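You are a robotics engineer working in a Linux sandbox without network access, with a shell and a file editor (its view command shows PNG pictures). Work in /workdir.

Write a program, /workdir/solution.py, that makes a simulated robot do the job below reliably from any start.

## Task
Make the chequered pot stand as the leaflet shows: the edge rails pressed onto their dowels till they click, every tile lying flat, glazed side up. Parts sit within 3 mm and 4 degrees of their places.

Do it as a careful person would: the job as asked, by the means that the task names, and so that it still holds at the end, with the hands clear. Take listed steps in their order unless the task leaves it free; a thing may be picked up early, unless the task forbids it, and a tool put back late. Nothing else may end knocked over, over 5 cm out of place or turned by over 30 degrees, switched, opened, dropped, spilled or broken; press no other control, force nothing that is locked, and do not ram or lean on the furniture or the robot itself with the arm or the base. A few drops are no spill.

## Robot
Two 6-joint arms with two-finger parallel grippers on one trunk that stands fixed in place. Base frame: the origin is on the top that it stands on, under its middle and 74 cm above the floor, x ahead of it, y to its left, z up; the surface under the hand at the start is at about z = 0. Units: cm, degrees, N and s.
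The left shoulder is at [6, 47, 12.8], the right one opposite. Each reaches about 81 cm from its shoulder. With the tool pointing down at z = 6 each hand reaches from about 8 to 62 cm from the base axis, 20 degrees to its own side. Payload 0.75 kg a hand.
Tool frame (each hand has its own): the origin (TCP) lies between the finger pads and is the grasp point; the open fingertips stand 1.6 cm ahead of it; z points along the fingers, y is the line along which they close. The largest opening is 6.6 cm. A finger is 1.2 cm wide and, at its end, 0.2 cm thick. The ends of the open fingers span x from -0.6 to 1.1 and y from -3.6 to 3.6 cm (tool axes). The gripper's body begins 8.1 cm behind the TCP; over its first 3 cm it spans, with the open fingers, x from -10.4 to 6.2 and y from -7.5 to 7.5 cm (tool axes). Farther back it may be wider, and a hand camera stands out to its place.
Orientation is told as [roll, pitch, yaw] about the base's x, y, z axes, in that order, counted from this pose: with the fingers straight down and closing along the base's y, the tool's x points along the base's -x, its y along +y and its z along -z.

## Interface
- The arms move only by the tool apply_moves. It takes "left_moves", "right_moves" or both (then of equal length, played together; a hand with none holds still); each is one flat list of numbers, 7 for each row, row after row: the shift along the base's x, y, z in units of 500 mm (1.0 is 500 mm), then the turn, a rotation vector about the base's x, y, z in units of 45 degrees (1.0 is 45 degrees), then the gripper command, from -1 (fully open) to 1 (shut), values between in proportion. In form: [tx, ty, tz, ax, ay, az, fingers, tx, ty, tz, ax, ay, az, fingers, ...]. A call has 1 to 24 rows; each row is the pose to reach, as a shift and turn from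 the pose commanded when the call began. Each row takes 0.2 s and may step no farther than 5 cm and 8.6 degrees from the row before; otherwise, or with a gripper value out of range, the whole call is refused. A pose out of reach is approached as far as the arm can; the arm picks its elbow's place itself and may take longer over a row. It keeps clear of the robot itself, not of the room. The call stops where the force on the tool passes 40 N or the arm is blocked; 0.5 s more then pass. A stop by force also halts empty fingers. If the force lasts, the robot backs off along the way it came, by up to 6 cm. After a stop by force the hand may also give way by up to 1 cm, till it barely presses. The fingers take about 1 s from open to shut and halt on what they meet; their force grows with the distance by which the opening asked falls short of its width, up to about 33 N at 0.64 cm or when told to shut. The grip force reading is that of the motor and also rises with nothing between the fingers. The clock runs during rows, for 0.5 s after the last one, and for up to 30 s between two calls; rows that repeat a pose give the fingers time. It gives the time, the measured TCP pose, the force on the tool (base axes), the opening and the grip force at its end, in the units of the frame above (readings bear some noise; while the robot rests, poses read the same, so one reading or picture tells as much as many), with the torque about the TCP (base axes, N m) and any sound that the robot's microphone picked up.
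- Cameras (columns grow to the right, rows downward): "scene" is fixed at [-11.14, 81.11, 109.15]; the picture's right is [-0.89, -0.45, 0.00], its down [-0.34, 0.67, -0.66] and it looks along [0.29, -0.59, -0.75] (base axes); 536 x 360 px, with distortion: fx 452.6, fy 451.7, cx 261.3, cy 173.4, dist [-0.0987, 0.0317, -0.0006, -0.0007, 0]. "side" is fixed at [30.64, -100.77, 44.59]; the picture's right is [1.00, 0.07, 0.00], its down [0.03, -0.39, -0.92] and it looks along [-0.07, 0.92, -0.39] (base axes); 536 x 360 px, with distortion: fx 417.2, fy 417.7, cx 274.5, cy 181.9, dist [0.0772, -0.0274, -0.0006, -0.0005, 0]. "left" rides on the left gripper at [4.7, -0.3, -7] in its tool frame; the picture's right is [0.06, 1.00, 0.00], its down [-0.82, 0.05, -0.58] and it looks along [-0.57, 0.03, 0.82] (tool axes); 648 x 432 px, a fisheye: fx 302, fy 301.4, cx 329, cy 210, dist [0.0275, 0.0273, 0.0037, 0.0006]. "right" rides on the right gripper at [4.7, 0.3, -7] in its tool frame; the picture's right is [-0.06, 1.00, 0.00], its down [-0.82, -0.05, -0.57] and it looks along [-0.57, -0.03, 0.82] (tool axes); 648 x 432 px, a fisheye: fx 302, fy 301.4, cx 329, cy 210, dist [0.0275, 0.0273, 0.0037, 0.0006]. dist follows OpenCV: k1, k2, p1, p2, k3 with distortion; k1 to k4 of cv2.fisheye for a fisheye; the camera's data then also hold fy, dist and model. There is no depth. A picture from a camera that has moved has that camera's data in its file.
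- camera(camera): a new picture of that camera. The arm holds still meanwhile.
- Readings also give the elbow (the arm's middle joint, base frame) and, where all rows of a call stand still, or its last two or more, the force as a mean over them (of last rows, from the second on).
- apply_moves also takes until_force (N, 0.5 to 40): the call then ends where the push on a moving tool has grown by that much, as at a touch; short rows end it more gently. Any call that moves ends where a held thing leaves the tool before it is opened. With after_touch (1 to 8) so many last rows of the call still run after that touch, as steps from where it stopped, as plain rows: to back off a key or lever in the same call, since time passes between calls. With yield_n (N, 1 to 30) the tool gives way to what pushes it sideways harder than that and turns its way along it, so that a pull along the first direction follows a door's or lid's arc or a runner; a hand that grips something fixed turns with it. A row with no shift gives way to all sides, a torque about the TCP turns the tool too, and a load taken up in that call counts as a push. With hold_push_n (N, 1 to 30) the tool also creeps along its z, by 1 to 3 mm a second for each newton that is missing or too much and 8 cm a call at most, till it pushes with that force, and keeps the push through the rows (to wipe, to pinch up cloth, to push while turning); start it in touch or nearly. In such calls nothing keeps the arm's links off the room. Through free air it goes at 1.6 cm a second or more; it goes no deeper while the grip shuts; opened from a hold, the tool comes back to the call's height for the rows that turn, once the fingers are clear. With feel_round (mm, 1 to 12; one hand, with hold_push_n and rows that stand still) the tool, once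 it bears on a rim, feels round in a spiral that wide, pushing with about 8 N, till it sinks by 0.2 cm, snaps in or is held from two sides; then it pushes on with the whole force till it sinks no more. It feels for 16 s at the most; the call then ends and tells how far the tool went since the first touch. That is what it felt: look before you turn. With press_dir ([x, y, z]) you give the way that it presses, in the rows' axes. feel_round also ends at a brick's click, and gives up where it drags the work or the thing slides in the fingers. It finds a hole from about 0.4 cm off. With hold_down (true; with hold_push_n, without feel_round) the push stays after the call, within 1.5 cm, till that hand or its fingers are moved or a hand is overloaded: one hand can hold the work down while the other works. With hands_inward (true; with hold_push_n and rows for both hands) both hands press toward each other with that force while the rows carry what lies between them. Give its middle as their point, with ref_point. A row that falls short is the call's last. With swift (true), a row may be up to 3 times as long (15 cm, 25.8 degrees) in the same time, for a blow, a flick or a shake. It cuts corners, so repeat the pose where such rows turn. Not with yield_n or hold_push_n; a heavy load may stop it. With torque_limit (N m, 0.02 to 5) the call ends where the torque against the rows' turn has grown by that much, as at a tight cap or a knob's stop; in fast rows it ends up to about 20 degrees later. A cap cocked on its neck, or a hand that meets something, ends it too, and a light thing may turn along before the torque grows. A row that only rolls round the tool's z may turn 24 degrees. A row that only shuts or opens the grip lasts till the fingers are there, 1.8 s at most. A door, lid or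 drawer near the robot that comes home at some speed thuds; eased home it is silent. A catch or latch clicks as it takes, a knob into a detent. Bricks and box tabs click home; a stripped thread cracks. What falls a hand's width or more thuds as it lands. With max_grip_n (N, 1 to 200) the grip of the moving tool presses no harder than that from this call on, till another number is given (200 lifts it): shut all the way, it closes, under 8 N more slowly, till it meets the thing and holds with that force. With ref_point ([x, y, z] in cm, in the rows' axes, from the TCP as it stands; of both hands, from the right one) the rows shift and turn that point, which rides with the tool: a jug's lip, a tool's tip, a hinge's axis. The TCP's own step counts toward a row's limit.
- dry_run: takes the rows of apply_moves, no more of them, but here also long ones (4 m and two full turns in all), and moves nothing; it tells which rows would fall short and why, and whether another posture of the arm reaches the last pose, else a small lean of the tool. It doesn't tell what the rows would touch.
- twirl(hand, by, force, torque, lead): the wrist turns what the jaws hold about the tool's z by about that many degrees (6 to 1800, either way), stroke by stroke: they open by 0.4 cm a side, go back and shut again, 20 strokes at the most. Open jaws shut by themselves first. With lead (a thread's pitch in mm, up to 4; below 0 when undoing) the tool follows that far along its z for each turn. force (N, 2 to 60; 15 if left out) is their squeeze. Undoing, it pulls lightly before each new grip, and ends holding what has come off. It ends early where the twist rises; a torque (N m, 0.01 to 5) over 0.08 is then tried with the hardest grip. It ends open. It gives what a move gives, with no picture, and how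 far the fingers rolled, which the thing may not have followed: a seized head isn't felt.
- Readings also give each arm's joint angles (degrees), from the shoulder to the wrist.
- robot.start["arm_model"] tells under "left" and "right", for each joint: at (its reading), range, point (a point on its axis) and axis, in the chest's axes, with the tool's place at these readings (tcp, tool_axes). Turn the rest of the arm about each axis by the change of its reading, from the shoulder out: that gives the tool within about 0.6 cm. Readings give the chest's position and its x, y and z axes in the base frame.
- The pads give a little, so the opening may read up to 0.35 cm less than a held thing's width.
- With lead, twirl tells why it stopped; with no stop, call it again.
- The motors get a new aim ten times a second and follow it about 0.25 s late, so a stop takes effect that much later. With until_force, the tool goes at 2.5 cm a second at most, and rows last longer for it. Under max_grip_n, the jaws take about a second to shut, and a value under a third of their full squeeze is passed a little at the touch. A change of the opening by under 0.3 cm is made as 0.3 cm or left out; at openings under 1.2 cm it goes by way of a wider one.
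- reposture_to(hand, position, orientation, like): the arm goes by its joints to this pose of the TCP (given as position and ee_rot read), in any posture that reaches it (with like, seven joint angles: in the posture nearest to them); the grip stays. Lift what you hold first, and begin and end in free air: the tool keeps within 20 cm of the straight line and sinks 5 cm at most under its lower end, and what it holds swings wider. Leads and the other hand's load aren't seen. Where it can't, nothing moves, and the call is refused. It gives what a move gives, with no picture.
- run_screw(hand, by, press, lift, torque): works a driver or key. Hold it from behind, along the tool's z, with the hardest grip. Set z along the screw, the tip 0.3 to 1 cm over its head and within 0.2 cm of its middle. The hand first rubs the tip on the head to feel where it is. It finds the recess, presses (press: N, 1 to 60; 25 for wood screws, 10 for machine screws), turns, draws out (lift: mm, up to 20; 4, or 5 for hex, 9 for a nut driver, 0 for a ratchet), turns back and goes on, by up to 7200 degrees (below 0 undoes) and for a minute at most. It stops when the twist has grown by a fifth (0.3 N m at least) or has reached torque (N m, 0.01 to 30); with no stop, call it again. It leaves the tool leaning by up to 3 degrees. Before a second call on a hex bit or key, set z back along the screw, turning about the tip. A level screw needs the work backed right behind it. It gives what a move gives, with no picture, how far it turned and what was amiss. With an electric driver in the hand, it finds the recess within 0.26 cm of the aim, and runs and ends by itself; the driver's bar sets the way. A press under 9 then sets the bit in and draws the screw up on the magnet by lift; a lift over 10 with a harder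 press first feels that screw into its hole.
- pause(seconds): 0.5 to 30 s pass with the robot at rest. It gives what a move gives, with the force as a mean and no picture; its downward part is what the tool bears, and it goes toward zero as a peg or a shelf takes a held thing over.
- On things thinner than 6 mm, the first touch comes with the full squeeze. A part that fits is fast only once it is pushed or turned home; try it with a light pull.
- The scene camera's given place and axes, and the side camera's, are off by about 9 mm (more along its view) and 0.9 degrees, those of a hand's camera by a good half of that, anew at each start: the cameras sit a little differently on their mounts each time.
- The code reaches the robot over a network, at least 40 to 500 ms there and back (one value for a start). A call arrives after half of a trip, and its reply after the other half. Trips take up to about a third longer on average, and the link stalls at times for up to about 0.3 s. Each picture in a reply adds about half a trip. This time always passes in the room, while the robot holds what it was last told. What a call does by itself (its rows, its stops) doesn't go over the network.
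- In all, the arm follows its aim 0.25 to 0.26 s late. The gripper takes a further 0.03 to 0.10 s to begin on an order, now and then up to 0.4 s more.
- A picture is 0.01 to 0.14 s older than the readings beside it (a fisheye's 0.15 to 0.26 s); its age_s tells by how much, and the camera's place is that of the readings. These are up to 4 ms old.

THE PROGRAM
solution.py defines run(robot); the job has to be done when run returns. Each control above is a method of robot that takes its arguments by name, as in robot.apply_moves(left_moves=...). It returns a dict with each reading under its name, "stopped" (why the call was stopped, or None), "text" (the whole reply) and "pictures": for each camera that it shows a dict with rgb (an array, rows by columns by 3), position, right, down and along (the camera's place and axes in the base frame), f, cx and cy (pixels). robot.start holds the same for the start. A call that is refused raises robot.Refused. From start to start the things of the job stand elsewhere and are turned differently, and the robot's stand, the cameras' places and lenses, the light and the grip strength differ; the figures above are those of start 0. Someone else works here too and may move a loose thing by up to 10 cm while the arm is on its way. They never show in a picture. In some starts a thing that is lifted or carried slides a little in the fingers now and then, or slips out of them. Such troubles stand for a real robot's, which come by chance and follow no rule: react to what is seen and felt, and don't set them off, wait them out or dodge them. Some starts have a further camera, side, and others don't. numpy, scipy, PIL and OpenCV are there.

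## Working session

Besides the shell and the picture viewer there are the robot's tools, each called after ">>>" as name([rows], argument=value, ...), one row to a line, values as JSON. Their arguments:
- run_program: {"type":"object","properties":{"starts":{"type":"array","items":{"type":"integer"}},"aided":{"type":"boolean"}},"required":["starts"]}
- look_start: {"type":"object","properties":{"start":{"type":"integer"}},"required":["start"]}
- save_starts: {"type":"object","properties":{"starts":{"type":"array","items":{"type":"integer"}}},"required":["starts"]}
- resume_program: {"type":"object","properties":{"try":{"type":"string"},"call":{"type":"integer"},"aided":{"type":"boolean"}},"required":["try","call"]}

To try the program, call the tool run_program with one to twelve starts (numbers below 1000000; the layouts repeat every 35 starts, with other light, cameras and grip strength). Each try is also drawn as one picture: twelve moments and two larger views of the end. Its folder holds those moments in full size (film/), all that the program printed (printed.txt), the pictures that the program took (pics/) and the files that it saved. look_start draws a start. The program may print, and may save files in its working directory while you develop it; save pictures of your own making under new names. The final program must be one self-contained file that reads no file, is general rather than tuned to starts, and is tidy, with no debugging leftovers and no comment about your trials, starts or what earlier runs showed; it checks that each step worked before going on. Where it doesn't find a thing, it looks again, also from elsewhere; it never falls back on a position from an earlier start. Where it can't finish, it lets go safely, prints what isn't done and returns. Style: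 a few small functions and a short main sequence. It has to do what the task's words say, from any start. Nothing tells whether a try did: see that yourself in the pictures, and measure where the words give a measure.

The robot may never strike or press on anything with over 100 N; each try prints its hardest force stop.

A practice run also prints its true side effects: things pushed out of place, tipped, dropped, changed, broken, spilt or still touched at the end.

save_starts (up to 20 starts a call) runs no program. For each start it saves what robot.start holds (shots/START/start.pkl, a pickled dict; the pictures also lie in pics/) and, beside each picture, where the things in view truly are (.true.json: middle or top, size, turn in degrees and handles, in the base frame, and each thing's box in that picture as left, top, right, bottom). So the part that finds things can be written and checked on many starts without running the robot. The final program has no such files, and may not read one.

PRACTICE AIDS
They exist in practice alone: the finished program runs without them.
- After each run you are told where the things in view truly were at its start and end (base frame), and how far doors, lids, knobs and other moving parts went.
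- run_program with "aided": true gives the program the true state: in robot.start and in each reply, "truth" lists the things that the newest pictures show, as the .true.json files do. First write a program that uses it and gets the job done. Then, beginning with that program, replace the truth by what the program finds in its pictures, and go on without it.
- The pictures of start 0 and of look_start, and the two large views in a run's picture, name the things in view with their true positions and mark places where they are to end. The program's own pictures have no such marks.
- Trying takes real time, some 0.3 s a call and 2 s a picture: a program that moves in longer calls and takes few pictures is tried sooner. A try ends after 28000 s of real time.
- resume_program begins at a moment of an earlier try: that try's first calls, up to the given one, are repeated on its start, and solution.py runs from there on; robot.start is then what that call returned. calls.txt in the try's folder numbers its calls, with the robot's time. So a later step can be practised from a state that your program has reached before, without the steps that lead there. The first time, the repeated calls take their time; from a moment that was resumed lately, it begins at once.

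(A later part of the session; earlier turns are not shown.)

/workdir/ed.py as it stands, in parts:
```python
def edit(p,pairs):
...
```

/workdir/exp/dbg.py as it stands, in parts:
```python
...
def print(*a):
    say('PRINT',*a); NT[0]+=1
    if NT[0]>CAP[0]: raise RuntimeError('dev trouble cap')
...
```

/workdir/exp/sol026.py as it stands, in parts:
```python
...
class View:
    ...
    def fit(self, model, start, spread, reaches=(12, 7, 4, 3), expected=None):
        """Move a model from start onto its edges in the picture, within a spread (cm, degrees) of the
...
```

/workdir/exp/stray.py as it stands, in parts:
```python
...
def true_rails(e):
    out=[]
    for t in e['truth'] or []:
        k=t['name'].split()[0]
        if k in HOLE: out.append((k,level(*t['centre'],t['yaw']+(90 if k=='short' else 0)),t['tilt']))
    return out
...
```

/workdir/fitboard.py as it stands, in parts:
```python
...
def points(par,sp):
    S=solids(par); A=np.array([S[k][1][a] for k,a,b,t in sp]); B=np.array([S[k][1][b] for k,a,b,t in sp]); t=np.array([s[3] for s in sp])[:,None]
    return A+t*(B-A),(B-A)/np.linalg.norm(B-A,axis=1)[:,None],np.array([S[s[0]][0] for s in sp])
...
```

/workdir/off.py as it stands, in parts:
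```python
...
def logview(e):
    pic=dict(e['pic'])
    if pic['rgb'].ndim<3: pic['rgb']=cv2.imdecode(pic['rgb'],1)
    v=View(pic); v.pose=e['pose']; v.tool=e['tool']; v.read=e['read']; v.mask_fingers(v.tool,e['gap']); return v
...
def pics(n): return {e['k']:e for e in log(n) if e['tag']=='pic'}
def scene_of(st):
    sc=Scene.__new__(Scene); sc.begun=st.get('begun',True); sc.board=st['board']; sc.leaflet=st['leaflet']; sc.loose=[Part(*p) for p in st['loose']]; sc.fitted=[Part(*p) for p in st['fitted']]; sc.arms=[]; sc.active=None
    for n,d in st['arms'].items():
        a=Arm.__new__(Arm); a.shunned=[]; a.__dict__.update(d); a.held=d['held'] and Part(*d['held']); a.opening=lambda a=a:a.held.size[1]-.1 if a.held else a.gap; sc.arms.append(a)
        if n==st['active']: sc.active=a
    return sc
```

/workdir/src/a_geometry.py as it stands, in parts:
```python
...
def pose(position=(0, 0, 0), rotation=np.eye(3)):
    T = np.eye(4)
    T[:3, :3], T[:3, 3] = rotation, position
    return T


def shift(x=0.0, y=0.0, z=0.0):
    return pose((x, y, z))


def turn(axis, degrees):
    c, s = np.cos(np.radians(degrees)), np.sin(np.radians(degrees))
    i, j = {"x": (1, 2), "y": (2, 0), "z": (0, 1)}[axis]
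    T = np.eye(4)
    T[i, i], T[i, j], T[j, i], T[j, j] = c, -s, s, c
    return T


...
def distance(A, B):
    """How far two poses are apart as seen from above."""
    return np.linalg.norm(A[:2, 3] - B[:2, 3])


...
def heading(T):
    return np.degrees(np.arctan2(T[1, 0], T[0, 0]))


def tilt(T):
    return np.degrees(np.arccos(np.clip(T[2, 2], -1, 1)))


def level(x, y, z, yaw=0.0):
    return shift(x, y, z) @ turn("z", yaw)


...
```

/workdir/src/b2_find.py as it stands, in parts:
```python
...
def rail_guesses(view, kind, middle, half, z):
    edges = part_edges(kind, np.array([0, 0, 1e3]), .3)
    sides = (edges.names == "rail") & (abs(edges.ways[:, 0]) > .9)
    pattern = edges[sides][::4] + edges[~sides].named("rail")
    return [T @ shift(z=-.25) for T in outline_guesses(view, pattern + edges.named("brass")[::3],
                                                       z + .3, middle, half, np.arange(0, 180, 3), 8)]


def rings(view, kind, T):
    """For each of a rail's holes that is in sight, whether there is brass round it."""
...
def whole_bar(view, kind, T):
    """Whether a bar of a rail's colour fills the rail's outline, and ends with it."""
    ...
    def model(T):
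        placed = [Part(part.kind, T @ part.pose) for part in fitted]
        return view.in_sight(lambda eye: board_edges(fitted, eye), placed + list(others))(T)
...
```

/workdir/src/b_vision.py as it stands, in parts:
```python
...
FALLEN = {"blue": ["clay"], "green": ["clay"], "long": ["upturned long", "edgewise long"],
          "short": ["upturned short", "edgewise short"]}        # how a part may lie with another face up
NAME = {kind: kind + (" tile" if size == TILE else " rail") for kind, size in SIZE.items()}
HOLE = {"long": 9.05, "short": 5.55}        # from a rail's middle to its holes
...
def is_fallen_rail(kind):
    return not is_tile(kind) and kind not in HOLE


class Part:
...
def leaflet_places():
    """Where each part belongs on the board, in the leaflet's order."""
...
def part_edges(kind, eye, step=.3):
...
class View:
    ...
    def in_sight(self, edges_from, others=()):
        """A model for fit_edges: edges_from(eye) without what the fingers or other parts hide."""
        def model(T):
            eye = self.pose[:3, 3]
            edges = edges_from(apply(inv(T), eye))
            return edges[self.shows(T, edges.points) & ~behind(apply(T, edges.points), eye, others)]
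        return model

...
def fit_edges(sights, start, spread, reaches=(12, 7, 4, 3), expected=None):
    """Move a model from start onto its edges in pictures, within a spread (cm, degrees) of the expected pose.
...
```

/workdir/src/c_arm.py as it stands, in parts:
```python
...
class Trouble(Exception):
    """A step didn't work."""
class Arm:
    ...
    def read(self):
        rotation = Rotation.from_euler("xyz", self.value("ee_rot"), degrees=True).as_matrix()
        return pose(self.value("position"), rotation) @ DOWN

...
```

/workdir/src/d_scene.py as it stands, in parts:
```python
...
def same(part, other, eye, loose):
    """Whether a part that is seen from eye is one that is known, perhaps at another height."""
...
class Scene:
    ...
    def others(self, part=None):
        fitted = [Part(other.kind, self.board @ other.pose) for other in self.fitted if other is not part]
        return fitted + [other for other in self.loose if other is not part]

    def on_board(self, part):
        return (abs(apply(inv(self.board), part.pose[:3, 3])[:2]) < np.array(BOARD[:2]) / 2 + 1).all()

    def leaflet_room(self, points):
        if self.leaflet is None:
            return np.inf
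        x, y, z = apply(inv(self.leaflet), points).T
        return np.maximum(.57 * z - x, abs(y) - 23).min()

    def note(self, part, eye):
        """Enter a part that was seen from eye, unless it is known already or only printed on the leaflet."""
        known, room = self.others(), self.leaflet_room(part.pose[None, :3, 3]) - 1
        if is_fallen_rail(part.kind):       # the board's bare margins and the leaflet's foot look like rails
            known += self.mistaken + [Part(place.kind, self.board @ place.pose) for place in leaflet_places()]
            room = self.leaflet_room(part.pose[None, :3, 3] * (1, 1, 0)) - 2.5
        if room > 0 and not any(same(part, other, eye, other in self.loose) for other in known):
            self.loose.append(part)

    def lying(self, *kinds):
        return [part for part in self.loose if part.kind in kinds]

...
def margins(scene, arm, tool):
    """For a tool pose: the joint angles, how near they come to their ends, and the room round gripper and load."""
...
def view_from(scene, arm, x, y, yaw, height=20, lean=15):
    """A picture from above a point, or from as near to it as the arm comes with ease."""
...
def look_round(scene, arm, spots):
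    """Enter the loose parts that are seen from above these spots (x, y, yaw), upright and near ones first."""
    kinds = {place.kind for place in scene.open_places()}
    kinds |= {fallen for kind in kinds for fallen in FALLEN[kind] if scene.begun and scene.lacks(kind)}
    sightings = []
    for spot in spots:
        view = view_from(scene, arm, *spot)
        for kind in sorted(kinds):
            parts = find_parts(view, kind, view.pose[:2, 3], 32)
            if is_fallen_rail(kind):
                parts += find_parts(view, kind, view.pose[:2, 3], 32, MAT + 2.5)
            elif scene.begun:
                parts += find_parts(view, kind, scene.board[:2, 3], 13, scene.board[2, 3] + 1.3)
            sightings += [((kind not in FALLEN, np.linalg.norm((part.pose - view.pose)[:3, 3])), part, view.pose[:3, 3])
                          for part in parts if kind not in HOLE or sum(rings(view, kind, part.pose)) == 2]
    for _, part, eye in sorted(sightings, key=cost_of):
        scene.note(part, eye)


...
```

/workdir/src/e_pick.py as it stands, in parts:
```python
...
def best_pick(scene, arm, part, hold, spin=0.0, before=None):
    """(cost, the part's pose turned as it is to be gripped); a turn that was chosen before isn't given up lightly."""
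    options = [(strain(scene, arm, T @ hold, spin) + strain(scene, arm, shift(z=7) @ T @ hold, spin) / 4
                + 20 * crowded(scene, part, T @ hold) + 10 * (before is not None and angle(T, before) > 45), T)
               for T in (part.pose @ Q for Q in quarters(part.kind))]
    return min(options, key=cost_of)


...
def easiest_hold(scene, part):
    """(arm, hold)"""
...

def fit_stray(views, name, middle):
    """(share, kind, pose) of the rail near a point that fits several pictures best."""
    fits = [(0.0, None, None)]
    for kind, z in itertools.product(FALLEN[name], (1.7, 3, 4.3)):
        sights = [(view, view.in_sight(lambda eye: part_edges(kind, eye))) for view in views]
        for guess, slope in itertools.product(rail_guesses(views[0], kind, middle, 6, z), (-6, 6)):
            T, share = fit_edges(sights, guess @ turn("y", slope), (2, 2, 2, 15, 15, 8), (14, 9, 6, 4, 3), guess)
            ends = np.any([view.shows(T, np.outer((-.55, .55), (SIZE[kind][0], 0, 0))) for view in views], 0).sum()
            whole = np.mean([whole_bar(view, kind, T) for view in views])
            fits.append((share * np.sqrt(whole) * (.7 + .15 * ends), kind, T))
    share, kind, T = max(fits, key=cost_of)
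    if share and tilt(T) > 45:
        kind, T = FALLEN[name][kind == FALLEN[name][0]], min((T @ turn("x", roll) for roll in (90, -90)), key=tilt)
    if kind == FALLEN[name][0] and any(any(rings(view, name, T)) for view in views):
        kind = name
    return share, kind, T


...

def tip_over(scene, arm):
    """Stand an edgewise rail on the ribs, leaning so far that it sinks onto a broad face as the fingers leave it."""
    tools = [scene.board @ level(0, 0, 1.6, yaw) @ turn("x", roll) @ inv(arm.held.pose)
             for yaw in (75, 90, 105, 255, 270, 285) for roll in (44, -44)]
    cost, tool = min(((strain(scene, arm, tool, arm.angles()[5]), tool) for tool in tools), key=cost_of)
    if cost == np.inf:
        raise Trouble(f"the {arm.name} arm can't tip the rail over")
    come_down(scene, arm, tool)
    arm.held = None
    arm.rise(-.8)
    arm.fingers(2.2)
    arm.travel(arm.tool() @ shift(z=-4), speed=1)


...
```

View /workdir/v/a.png

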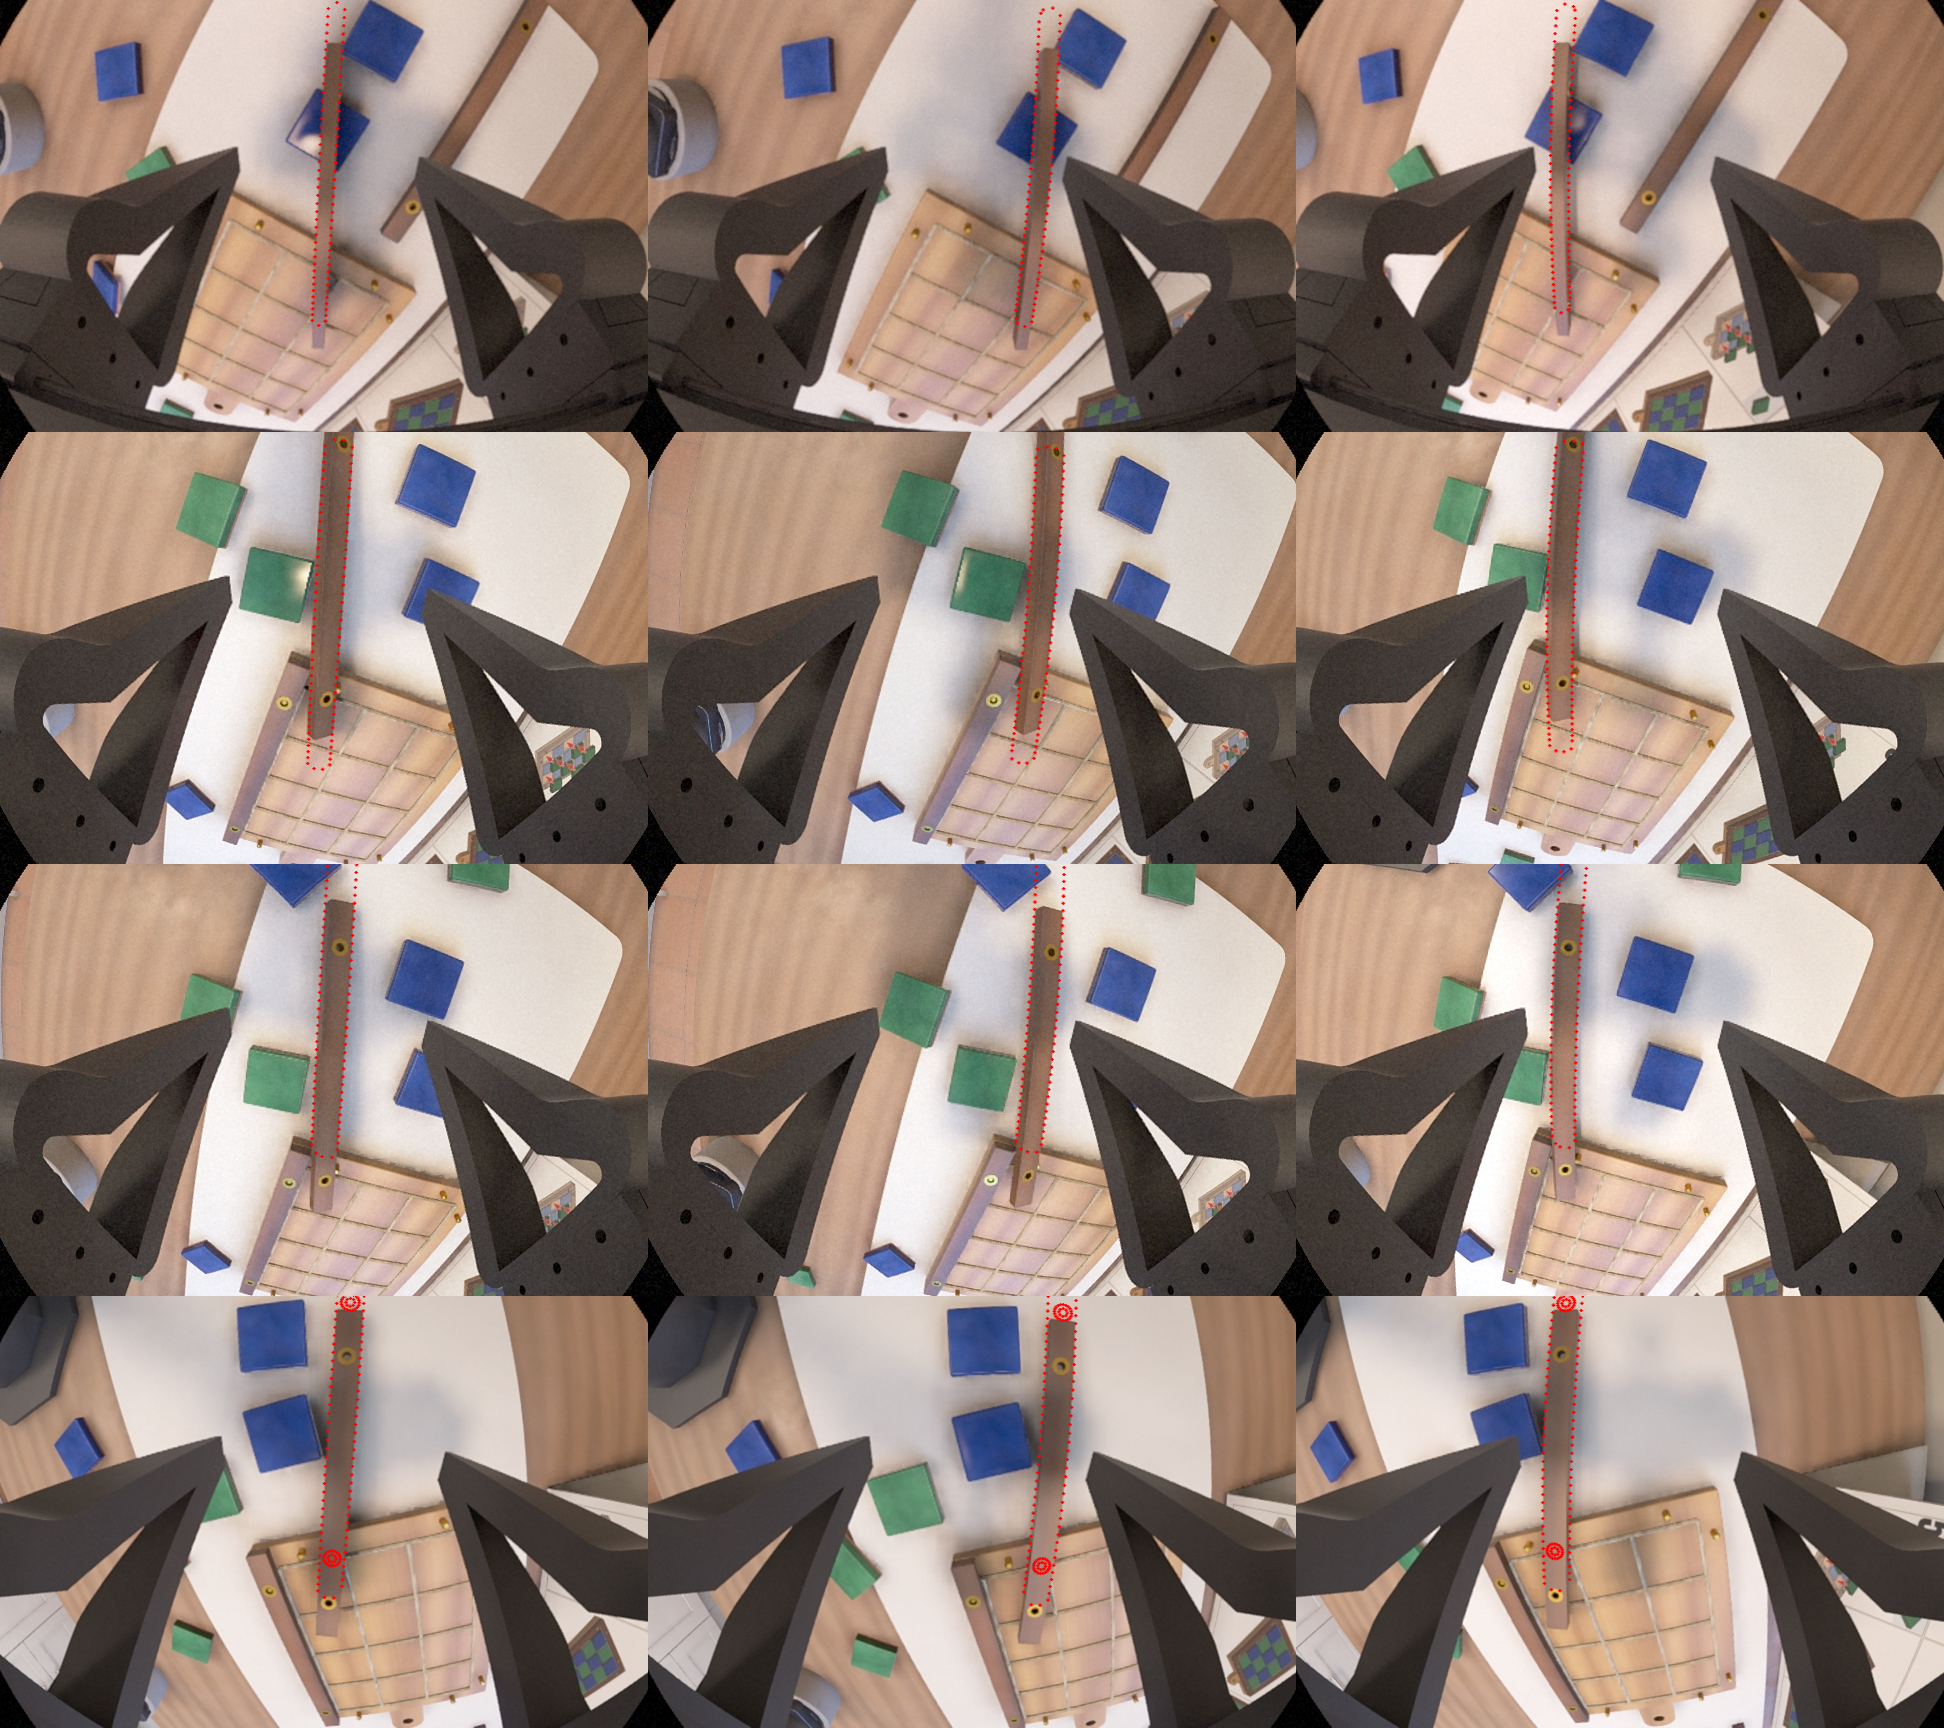

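```bash
cd /workdir; cat > /tmp/e.py <<'E'
import sys; sys.path.insert(0,'/workdir')
from ed import edit
edit('e_pick.py',[
(('def fit_stray(','def tip_over('),'''def fit_bar(views, kind, start):
    """(part, share) for a rail in several pictures; its two ends and its rings count as much as its sides."""
    sights = [(view, view.in_sight(lambda eye: part_edges(kind, eye))) for view in views]
    T, share = fit_edges(sights, start, (2, 2, 2, 15, 15, 8), (14, 9, 6, 4, 3))
    shown = [(view, model(T)) for view, model in sights]
    ends = np.mean([view.share(T, edges[(abs(edges.ways[:, 0]) < .5) & (edges.points[:, 0] * end > 0)])
                    for view, edges in shown for end in (1, -1)])
    if kind in HOLE:
        share *= 1.2 * (np.mean([sum(rings(view, kind, T)) for view in views]) > .9)
    return Part(kind, T), share * (1 + ends) / 2


def fit_stray(views, name, middle, known):
    """(part, share) for the rail near a point that fits several pictures best, however it lies."""
    eye = views[0].pose[:3, 3]
    fits = [fit_bar(views, kind, guess @ turn("y", slope)) for kind in FALLEN[name] for z in (1.7, 3.7)
            for guess in rail_guesses(views[0], kind, middle, 6, z) for slope in (-6, 6)]
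    fits = [fit for fit in fits if not any(same(fit[0], other, eye, False) for other in known)]
    if not fits:
        return None, 0.0
    T = max(fits, key=share_of)[0].pose
    axis = level(*T[:3, 3], heading(T)) @ turn("y", -np.degrees(np.arcsin(T[2, 0])))
    fits = [fit_bar(views, kind, axis @ shift(along) @ turn("x", roll))
            for kind in [name] + FALLEN[name] for along in np.arange(-6, 6.1, 1.5) for roll in (-28, 0, 28)]
    return max(((part, share * (tilt(part.pose) < 47) * (1 - tilt(part.pose) / 400)) for part, share in fits), key=share_of)


def study(scene, part):
    """A stray rail as three pictures from side by side show it; one leaves its height and roll in doubt."""
    arm, hold = easiest_hold(scene, part)
    T = best_pick(scene, arm, part, hold)[1]
    views = [view_from(scene, arm, *(T @ shift(-4, y))[:2, 3], heading(T) * arm.side, 17) for y in (0, -5, 5)]
    scene.loose.remove(part)
    known = [other for other in scene.others() if other.kind in HOLE] + scene.margins()
    stray, share = fit_stray(views, part.kind.split()[-1], T[:2, 3], known)
    if share < .5:
        scene.mistaken.append(part)
        raise Trouble(f"the {NAME[part.kind]} isn't where it was")
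    scene.loose = [other for other in scene.loose if not is_fallen_rail(other.kind)] + [stray]
    return stray


''')])
edit('d_scene.py',[('''    def on_board(self, part):''','''    def rail_places(self):
        return [Part(place.kind, self.board @ place.pose) for place in leaflet_places() if place.kind in HOLE]

    def on_board(self, part):'''),('known += self.mistaken + [Part(place.kind, self.board @ place.pose) for place in leaflet_places()]','known += self.mistaken + self.rail_places()')])
edit('e_pick.py',[('scene.margins()','scene.rail_places()')])
E
python3 /tmp/e.py; cat > /tmp/t18.py <<'E'
exec(open('/workdir/exp/stray.py').read())
import multiprocessing as mp
cv2.setNumThreads(1)
J=[]
for n in sys.argv[1:]:
    S=[e for e in pics(n).values() if e['where'].endswith('study')]
    J+=[(n,S[i:i+3]) for i in range(0,len(S)-2,3)]
def work(a):
    n,S=a; sc=scene_of(S[0]['scene']); c=[p for p in sc.loose if is_fallen_rail(p.kind)]
    part=c[0]
    known=[o for o in sc.others() if o.kind in HOLE]+sc.rail_places()
    t0=time.time(); vs=[logview(S[i]) for i in ((1,0,2) if n<'028' else (0,1,2))]; p,sh=fit_stray(vs,part.kind.split()[-1],part.pose[:2,3],known)
    tr=min(true_rails(S[1]) or [('none',np.eye(4),0)],key=lambda t:distance(t[1],part.pose))
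    return f"{n[2:3]}{n[-2:]} {S[0]['call']} lead {part.kind[:2]} {part.pose[:3,3]} -> {sh:.2f} {p and (p.kind,p.pose[:3,3],round(heading(p.pose)),round(tilt(p.pose)))} | true {tr[0]} {tr[1][:3,3]} {heading(tr[1]):.0f} {tr[2]} t={time.time()-t0:.0f}"
with mp.Pool(2) as p: print('\n'.join(p.map(work,J,1)).replace('array',''))
E
time python3 /tmp/t18.py 027_start{27,29,30,31} 028_start{27,29,30,31,32,34}
```

```text
727 151 lead up [ 47.06 -23.56   1.31] -> 0.44 ('edgewise long', ([ 51.53, -18.82,   0.49]), 90, 19) | true short [ 47.  -27.    1.8] 90 0 t=10
727 162 lead up [ 41.33 -31.7    1.68] -> 0.10 ('edgewise long', ([ 36.31, -33.51,   1.72]), 27, 9) | true short [ 41.5 -27.    1.8] 90 0 t=9
727 175 lead up [ 41.34 -22.85   1.55] -> 0.59 ('long', ([ 46.74, -23.51,   1.9 ]), 90, 2) | true short [ 41.5 -27.    1.8] 90 0 t=9
727 185 lead up [ 47.03 -31.61   1.32] -> 0.34 ('upturned long', ([ 46.72, -34.53,   1.88]), 90, 2) | true short [ 47.  -27.    1.8] 90 0 t=10
727 195 lead up [ 46.88 -22.87   1.34] -> 0.39 ('edgewise long', ([ 51.52, -11.43,   0.39]), 90, 16) | true short [ 47.  -27.    1.8] 90 0 t=9
727 206 lead up [ 41.39 -22.85   1.44] -> 0.43 ('upturned long', ([ 46.77, -20.69,   1.92]), 90, 4) | true short [ 41.5 -27.    1.8] 90 0 t=10
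727 217 lead up [ 41.36 -31.49   1.49] -> 0.00 None | true short [ 41.5 -27.    1.8] 90 0 t=4
727 229 lead up [ 46.66 -34.57   1.63] -> 0.30 ('upturned long', ([ 41.17, -34.58,   1.78]), 90, 3) | true short [ 47.  -27.    1.8] 90 0 t=8
729 64 lead up [34.89  4.88  4.34] -> 0.72 ('upturned long', ([32.61,  7.87,  3.17]), 130, 10) | true long [32.3  7.6  3.4] -49 171 t=8
729 130 lead up [24.12 -8.56  3.78] -> 0.65 ('upturned long', ([24.09, -8.88,  2.96]), 128, 12) | true long [24.1 -9.2  2.8] 129 168 t=8
729 175 lead ed [ 46.16 -32.46   2.49] -> 0.41 ('edgewise long', ([ 51.6 , -22.78,   0.39]), 89, 18) | true short [ 47.  -37.    1.8] 90 0 t=8
729 198 lead up [ 46.84 -30.08   1.41] -> 0.35 ('edgewise long', ([ 51.33, -31.64,   2.  ]), 89, 9) | true short [ 47.  -37.    1.8] 90 0 t=9
729 213 lead up [ 46.69 -41.62   1.36] -> 0.34 ('upturned long', ([ 46.52, -44.37,   1.8 ]), 89, 1) | true short [ 47.  -37.    1.8] 90 0 t=8
729 252 lead up [ 46.62 -32.24   1.9 ] -> 0.41 ('edgewise long', ([ 51.47, -30.84,   0.53]), 89, 17) | true short [ 39.1 -33.6   2.8] 96 8 t=8
729 265 lead up [ 37.94 -25.93   3.55] -> 0.46 ('long', ([ 32.29, -14.96,   4.97]), 92, 2) | true short [ 39.1 -33.6   2.8] 96 8 t=8
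729 278 lead up [ 39.01 -29.32   1.13] -> 0.42 ('upturned long', ([ 38.52, -31.85,   3.21]), 96, 8) | true short [ 39.1 -33.6   2.8] 96 8 t=8
730 81 lead ed [25.07 17.88  1.73] -> 0.89 ('edgewise long', ([24.98, 17.51,  2.22]), 88, 1) | true long [25.3 18.   2.1] 88 90 t=7
730 155 lead up [33.63 19.14  2.94] -> 0.66 ('upturned long', ([32.68, 21.61,  2.88]), 107, 7) | true long [33.9 19.   3. ] -73 172 t=8
730 165 lead up [40.44 -8.51  0.76] -> 0.75 ('edgewise long', ([37.83, -4.93,  4.35]), 75, 0) | true long [37.9 -5.   4.1] -105 90 t=9
730 177 lead up [ 46.97 -33.33   1.3 ] -> 0.39 ('edgewise long', ([ 51.36, -33.46,   0.36]), 90, 16) | true short [ 47.  -37.    1.8] 90 0 t=8
730 212 lead up [ 41.33 -41.61   1.55] -> 0.12 ('edgewise long', ([ 45.23, -44.81,   3.83]), 83, 9) | true short [ 41.5 -37.    1.8] 90 0 t=8
730 224 lead up [ 47.03 -41.73   1.2 ] -> 0.45 ('upturned long', ([ 41.02, -41.52,   1.76]), 90, 2) | true short [ 47.  -36.7   1.8] 90 0 t=9
730 235 lead up [37.7  -4.67  4.48] -> 0.62 ('edgewise long', ([37.35, -5.12,  4.52]), 74, 1) | true long [37.7 -5.   4.1] -106 90 t=8
730 248 lead ed [ 51.4  -15.14   0.83] -> 0.75 ('edgewise long', ([ 51.44, -15.53,   0.66]), 90, 8) | true long [37.7 -5.   4.1] -106 90 t=9
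730 267 lead ed [ 51.4  -31.23   1.18] -> 0.38 ('upturned long', ([ 51.56, -31.41,   0.69]), 90, 8) | true short [ 47.  -36.7   1.8] 90 0 t=9
731 116 lead up [27.65 23.77  3.23] -> 1.01 ('long', ([27.61, 23.7 ,  3.33]), 110, 38) | true long [27.6 23.8  3.3] 110 36 t=8
731 188 lead up [ 47.29 -20.52   1.41] -> 0.45 ('edgewise long', ([52.01, -8.06,  0.78]), 90, 40) | true short [ 47.  -27.    1.8] 90 0 t=10
731 200 lead up [ 41.61 -23.11   1.67] -> 0.42 ('upturned long', ([ 47.01, -20.81,   1.88]), 90, 4) | true short [ 41.5 -27.    1.8] 90 0 t=9
731 211 lead up [ 41.59 -31.74   1.75] -> 0.00 None | true short [ 41.5 -27.    1.8] 90 0 t=4
731 223 lead up [ 47.31 -32.05   1.38] -> 0.35 ('upturned long', ([ 46.76, -33.36,   1.75]), 90, 1) | true short [ 47.  -27.    1.8] 90 0 t=9
731 234 lead ed [ 18.34 -19.44   1.8 ] -> 0.35 ('edgewise long', ([ 18.55, -18.74,   0.96]), 90, 10) | true short [ 41.5 -27.    1.8] 90 0 t=7
731 245 lead up [ 46.87 -22.89   1.4 ] -> 0.47 ('edgewise long', ([51.98, -9.23,  0.77]), 90, 41) | true short [ 47.  -27.    1.8] 90 0 t=10
731 257 lead up [ 41.38 -22.94   1.33] -> 0.46 ('upturned long', ([ 41.53, -20.61,   2.28]), 90, 2) | true short [ 41.5 -27.    1.8] 90 0 t=10
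731 268 lead up [ 46.62 -34.54   1.57] -> 0.39 ('upturned long', ([ 51.91, -20.26,   0.73]), 90, 42) | true short [ 47.  -27.    1.8] 90 0 t=10
827 65 lead up [32.94 25.26  3.53] -> 1.09 ('long', ([32.95, 25.24,  3.44]), 101, 2) | true long [33.2 25.2  3.4] 101 2 t=9
829 63 lead ed [34.93 11.29  4.09] -> 0.68 ('edgewise long', ([35.43, 10.31,  4.01]), 116, 3) | true long [35.4 10.1  3.9] -63 91 t=10
829 172 lead ed [ 30.85 -14.76   3.91] -> 0.68 ('edgewise long', ([ 30.95, -14.65,   3.89]), 59, 1) | true long [ 31.2 -14.8   4.1] -120 90 t=9
829 277 lead ed [ 17.91 -25.7    1.66] -> 0.41 ('edgewise long', ([ 18.19, -25.57,   0.57]), 89, 9) | true long [ 31.2 -14.9   4.1] -116 90 t=8
829 342 lead ed [ 30.98 -14.6    3.81] -> 0.77 ('edgewise long', ([ 31.11, -14.62,   4.22]), 63, 0) | true long [ 31.2 -14.9   4.1] -116 90 t=10
829 366 lead ed [ 17.9  -25.86   1.68] -> 0.39 ('edgewise long', ([ 18.07, -26.  ,   2.14]), 89, 16) | true long [ 31.2 -14.9   4.1] -116 90 t=8
829 429 lead up [ 27.57 -17.1    0.28] -> 0.93 ('edgewise long', ([ 31.12, -14.66,   4.24]), 63, 1) | true long [ 31.2 -14.9   4.1] -116 90 t=9
829 444 lead ed [ 31.22 -14.15   3.76] -> 0.78 ('edgewise long', ([ 31.12, -14.61,   4.18]), 63, 0) | true long [ 31.2 -14.9   4.1] -116 90 t=9
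830 61 lead up [31.29 16.79  2.98] -> 0.87 ('upturned long', ([31.12, 16.64,  2.99]), 116, 5) | true long [31.4 17.   3. ] -64 176 t=9
830 101 lead up [41.27  7.47  3.74] -> 0.89 ('upturned long', ([41.76,  8.72,  3.32]), 69, 8) | true long [42.   8.7  3.3] 69 172 t=10
830 145 lead up [ 27.08 -11.25   3.78] -> 0.77 ('upturned long', ([ 27.16, -11.11,   3.64]), 49, 7) | true long [ 27.3 -11.1   3.5] -131 171 t=10
830 205 lead ed [28.35  3.87  5.22] -> 0.76 ('edgewise long', ([28.22,  3.9 ,  4.32]), 67, 10) | true long [28.6  4.4  4.1] 67 100 t=10
830 252 lead up [25.72 14.    2.23] -> 1.16 ('long', ([25.6 , 13.79,  1.88]), 79, 2) | true long [26.  14.3  1.8] 79 0 t=10
831 118 lead up [29.09 20.32  3.88] -> 1.05 ('long', ([27.72, 24.44,  3.34]), 108, 37) | true long [27.7 24.5  3.3] 108 35 t=9
831 138 lead up [27.77 25.2   4.6 ] -> 1.03 ('long', ([28.07, 24.54,  3.3 ]), 106, 18) | true long [28.1 24.7  3.2] 106 22 t=9
831 181 lead up [28.89 24.89  2.87] -> 1.08 ('long', ([28.84, 24.79,  2.92]), 99, 5) | true long [28.8 24.9  2.9] 99 5 t=9
831 205 lead up [30.15 26.23  2.95] -> 1.08 ('long', ([29.75, 28.08,  2.98]), 105, 31) | true long [29.8 28.2  3. ] 104 32 t=9
831 381 lead up [32.41 10.31  4.17] -> 0.83 ('short', ([32.54,  7.17,  3.79]), 92, 16) | true short [32.4  7.4  3.8] 92 0 t=8
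831 411 lead up [32.59  7.34  3.86] -> 0.85 ('short', ([32.51,  7.2 ,  3.84]), 92, 16) | true short [32.4  7.4  3.8] 92 0 t=8
831 449 lead up [32.59  7.33  3.83] -> 0.85 ('short', ([32.51,  7.19,  3.85]), 92, 16) | true short [32.4  7.4  3.8] 92 0 t=8
832 64 lead ed [37.14  1.9   3.79] -> 0.56 ('edgewise long', ([36.82,  1.61,  4.32]), 53, 1) | true long [37.3  2.3  4.1] -128 90 t=9
832 90 lead up [38.45  0.52  3.95] -> 0.52 ('upturned long', ([36.89, -4.87,  3.99]), 75, 2) | true long [36.9 -4.7  3.8] 74 180 t=8
832 169 lead up [32.07  4.53  5.77] -> 1.02 ('long', ([32.32,  5.35,  4.17]), 90, 22) | true long [32.3  5.6  4.1] 90 26 t=7
832 263 lead up [36.9  -4.82  3.85] -> 0.60 ('upturned long', ([36.98, -4.83,  3.67]), 75, 4) | true long [36.9 -4.6  3.8] 74 180 t=7
834 134 lead ed [23.25  3.28  2.91] -> 0.78 ('edgewise long', ([23.64,  2.58,  2.27]), 96, 0) | true long [23.6  2.8  2.1] 96 90 t=9
834 176 lead up [35.2  20.62  3.28] -> 1.08 ('long', ([35.36, 20.87,  3.12]), 72, 7) | true long [35.5 21.   3.1] 72 7 t=9
834 191 lead up [35.93 23.2   3.07] -> 1.09 ('long', ([35.34, 20.86,  3.12]), 72, 6) | true long [35.5 21.   3.1] 72 7 t=9
real	4m26.809s
user	8m42.626s
sys	0m0.403s
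```

```bash
cd /workdir; cat > /tmp/e.py <<'E'
import sys; sys.path.insert(0,'/workdir')
from ed import edit
edit('d_scene.py',[
('''    def rail_places(self):
        return [Part(place.kind, self.board @ place.pose) for place in leaflet_places() if place.kind in HOLE]

''',''),
(('    def note(self, part, eye):','    def lying('),'''    def is_new(self, part, eye):
        """Whether a part that is seen from eye is neither known already nor only printed on the leaflet."""
        known, room = self.others(), self.leaflet_room(part.pose[None, :3, 3]) - 1
        if is_fallen_rail(part.kind):       # the board's bare margins and the leaflet's foot look like rails
            known += self.mistaken + [Part(place.kind, self.board @ place.pose) for place in leaflet_places()]
            room = self.leaflet_room(part.pose[None, :3, 3] * (1, 1, 0)) - 2.5
        return room > 0 and not any(same(part, other, eye, other in self.loose) for other in known)

'''),
('''        scene.note(part, eye)
''','''        if scene.is_new(part, eye):
            scene.loose.append(part)
''')])
edit('e_pick.py',[
('def fit_stray(views, name, middle, known):','def fit_stray(scene, views, name, middle):'),
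('''    eye = views[0].pose[:3, 3]
    fits = [fit_bar''','''    fits = [fit_bar'''),
('''if not any(same(fit[0], other, eye, False) for other in known)]''','''if scene.is_new(fit[0], views[0].pose[:3, 3])]'''),
('''    scene.loose.remove(part)
    known = [other for other in scene.others() if other.kind in HOLE] + scene.rail_places()
    stray, share = fit_stray(views, part.kind.split()[-1], T[:2, 3], known)
    if share < .5:
''','''    scene.loose = [other for other in scene.loose if not is_fallen_rail(other.kind)]
    stray, share = fit_stray(scene, views, part.kind.split()[-1], T[:2, 3])
    if share < .45 or share < .6 and not any(whole_bar(view, stray.kind, stray.pose) for view in views):
'''),
('''    scene.loose = [other for other in scene.loose if not is_fallen_rail(other.kind)] + [stray]
''','''    scene.loose.append(stray)
''')])
E
python3 /tmp/e.py; python3 - <<'E'
s=open('/tmp/t18.py').read()
s=s.replace("known=[o for o in sc.others() if o.kind in HOLE]+sc.rail_places()","sc.mistaken=[]; sc.loose=[o for o in sc.loose if not is_fallen_rail(o.kind)]")
s=s.replace("fit_stray(vs,part.kind.split()[-1],part.pose[:2,3],known)","fit_stray(sc,vs,part.kind.split()[-1],part.pose[:2,3])")
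s=s.replace("{sh:.2f} ","{sh:.2f} {p and sum(whole_bar(v,p.kind,p.pose) for v in vs)} ")
open('/tmp/t18.py','w').write(s)
E
python3 /tmp/t12.py src_028; python3 /tmp/t12.py src; sed -i "s/'src_027','src'/'src_028','src'/" /tmp/t13.py; python3 /tmp/t13.py; python3 /tmp/t18.py 027_start{29,30} 028_start{29,32}
```

```text
survey 102 101 [0.21 0.21 0.16] 101
survey 100 100 [0.21 0.21 0.1 ] 100
held 151 151 diff med [0.02 0.   0.01 0.03 0.13 0.01] 95% [0.06 0.   0.03 0.57 0.51 0.03] share [0.58 0.8  0.87 0.93] [0.69 0.87 0.95 0.97]
inspect 47 47 diff med [0.03 0.   0.08 0.02 0.19 0.04] 95% [0.12 0.14 0.2  0.05 0.88 0.74] share [0.61 0.63 0.73 0.88] [0.84 0.91 0.94 0.96]
    [ 0.    0.03  0.05  0.   -0.33 -0.11] [[0.03 0.05 0.04 0.02 0.24 0.1 ]
 [0.13 0.11 0.23 0.06 0.75 0.55]]
    [ 0.    0.02  0.09  0.   -0.14 -0.04] [[0.03 0.04 0.03 0.02 0.23 0.09]
 [0.12 0.06 0.05 0.05 0.72 0.19]]
pick 122 122 diff med [0.02 0.   0.03 0.21 0.36 0.01] 95% [0.05 0.01 0.09 0.79 1.08 0.08] share [0.   0.78 0.92 0.96] [0.   0.84 0.97 1.  ]
board 97 97 diff med [0.   0.01 0.01 0.05 0.06 0.03] 95% [0.02 0.02 0.02 0.16 0.19 0.08] share [0.62 0.73 0.79 0.82] [0.75 0.81 0.87 0.9 ]
729 64 lead up [34.89  4.88  4.34] -> 0.72 2 ('upturned long', ([32.61,  7.87,  3.17]), 130, 10) | true long [32.3  7.6  3.4] -49 171 t=8
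729 130 lead up [24.12 -8.56  3.78] -> 0.65 3 ('upturned long', ([24.09, -8.88,  2.96]), 128, 12) | true long [24.1 -9.2  2.8] 129 168 t=9
729 175 lead ed [ 46.16 -32.46   2.49] -> 0.37 0 ('edgewise long', ([ 51.32, -29.15,   2.07]), 89, 4) | true short [ 47.  -37.    1.8] 90 0 t=9
729 198 lead up [ 46.84 -30.08   1.41] -> 0.35 0 ('edgewise long', ([ 51.33, -31.64,   2.  ]), 89, 9) | true short [ 47.  -37.    1.8] 90 0 t=9
729 213 lead up [ 46.69 -41.62   1.36] -> 0.34 0 ('upturned long', ([ 46.52, -44.37,   1.8 ]), 89, 1) | true short [ 47.  -37.    1.8] 90 0 t=9
729 252 lead up [ 46.62 -32.24   1.9 ] -> 0.42 0 ('edgewise long', ([ 51.45, -31.89,   0.54]), 89, 18) | true short [ 39.1 -33.6   2.8] 96 8 t=8
729 265 lead up [ 37.94 -25.93   3.55] -> 0.46 1 ('long', ([ 32.29, -14.96,   4.97]), 92, 2) | true short [ 39.1 -33.6   2.8] 96 8 t=8
729 278 lead up [ 39.01 -29.32   1.13] -> 0.42 1 ('upturned long', ([ 38.52, -31.85,   3.21]), 96, 8) | true short [ 39.1 -33.6   2.8] 96 8 t=8
730 81 lead ed [25.07 17.88  1.73] -> 0.89 3 ('edgewise long', ([24.98, 17.51,  2.22]), 88, 1) | true long [25.3 18.   2.1] 88 90 t=8
730 155 lead up [33.63 19.14  2.94] -> 0.66 2 ('upturned long', ([32.68, 21.61,  2.88]), 107, 7) | true long [33.9 19.   3. ] -73 172 t=8
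730 165 lead up [40.44 -8.51  0.76] -> 0.75 3 ('edgewise long', ([37.83, -4.93,  4.35]), 75, 0) | true long [37.9 -5.   4.1] -105 90 t=10
730 177 lead up [ 46.97 -33.33   1.3 ] -> 0.39 0 ('edgewise long', ([ 51.36, -33.46,   0.36]), 90, 16) | true short [ 47.  -37.    1.8] 90 0 t=9
730 212 lead up [ 41.33 -41.61   1.55] -> 0.12 0 ('edgewise long', ([ 45.23, -44.81,   3.83]), 83, 9) | true short [ 41.5 -37.    1.8] 90 0 t=9
730 224 lead up [ 47.03 -41.73   1.2 ] -> 0.45 0 ('upturned long', ([ 41.02, -41.52,   1.76]), 90, 2) | true short [ 47.  -36.7   1.8] 90 0 t=10
730 235 lead up [37.7  -4.67  4.48] -> 0.62 2 ('edgewise long', ([37.35, -5.12,  4.52]), 74, 1) | true long [37.7 -5.   4.1] -106 90 t=9
730 248 lead ed [ 51.4  -15.14   0.83] -> 0.30 0 ('long', ([ 46.05, -22.77,   2.27]), 94, 7) | true long [37.7 -5.   4.1] -106 90 t=10
730 267 lead ed [ 51.4  -31.23   1.18] -> 0.38 0 ('upturned long', ([ 51.56, -31.6 ,   0.68]), 90, 7) | true short [ 47.  -36.7   1.8] 90 0 t=10
829 63 lead ed [34.93 11.29  4.09] -> 0.68 1 ('edgewise long', ([35.43, 10.31,  4.01]), 116, 3) | true long [35.4 10.1  3.9] -63 91 t=10
829 172 lead ed [ 30.85 -14.76   3.91] -> 0.68 0 ('edgewise long', ([ 30.95, -14.65,   3.89]), 59, 1) | true long [ 31.2 -14.8   4.1] -120 90 t=9
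829 277 lead ed [ 17.91 -25.7    1.66] -> 0.41 0 ('edgewise long', ([ 18.19, -25.57,   0.57]), 89, 9) | true long [ 31.2 -14.9   4.1] -116 90 t=8
829 342 lead ed [ 30.98 -14.6    3.81] -> 0.77 0 ('edgewise long', ([ 31.11, -14.62,   4.22]), 63, 0) | true long [ 31.2 -14.9   4.1] -116 90 t=9
829 366 lead ed [ 17.9  -25.86   1.68] -> 0.39 0 ('edgewise long', ([ 18.07, -26.  ,   2.14]), 89, 16) | true long [ 31.2 -14.9   4.1] -116 90 t=8
829 429 lead up [ 27.57 -17.1    0.28] -> 0.93 0 ('edgewise long', ([ 31.12, -14.66,   4.24]), 63, 1) | true long [ 31.2 -14.9   4.1] -116 90 t=9
829 444 lead ed [ 31.22 -14.15   3.76] -> 0.78 0 ('edgewise long', ([ 31.12, -14.61,   4.18]), 63, 0) | true long [ 31.2 -14.9   4.1] -116 90 t=9
832 64 lead ed [37.14  1.9   3.79] -> 0.56 3 ('edgewise long', ([36.82,  1.61,  4.32]), 53, 1) | true long [37.3  2.3  4.1] -128 90 t=8
832 90 lead up [38.45  0.52  3.95] -> 0.52 0 ('upturned long', ([36.89, -4.87,  3.99]), 75, 2) | true long [36.9 -4.7  3.8] 74 180 t=7
832 169 lead up [32.07  4.53  5.77] -> 1.02 3 ('long', ([32.32,  5.35,  4.17]), 90, 22) | true long [32.3  5.6  4.1] 90 26 t=7
832 263 lead up [36.9  -4.82  3.85] -> 0.60 2 ('upturned long', ([36.98, -4.83,  3.67]), 75, 4) | true long [36.9 -4.6  3.8] 74 180 t=6
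```

```bash
cd /workdir; cat > /tmp/e.py <<'E'
import sys; sys.path.insert(0,'/workdir')
from ed import edit
edit('e_pick.py',[('share < .45 or share < .6 and not any(whole_bar(view, stray.kind, stray.pose) for view in views):','share < .5:')])
E
python3 /tmp/e.py; ./mk.sh exp/dbg.py; rm -rf src_029; cp -r src src_029
```

```text
1805 solution.py
```

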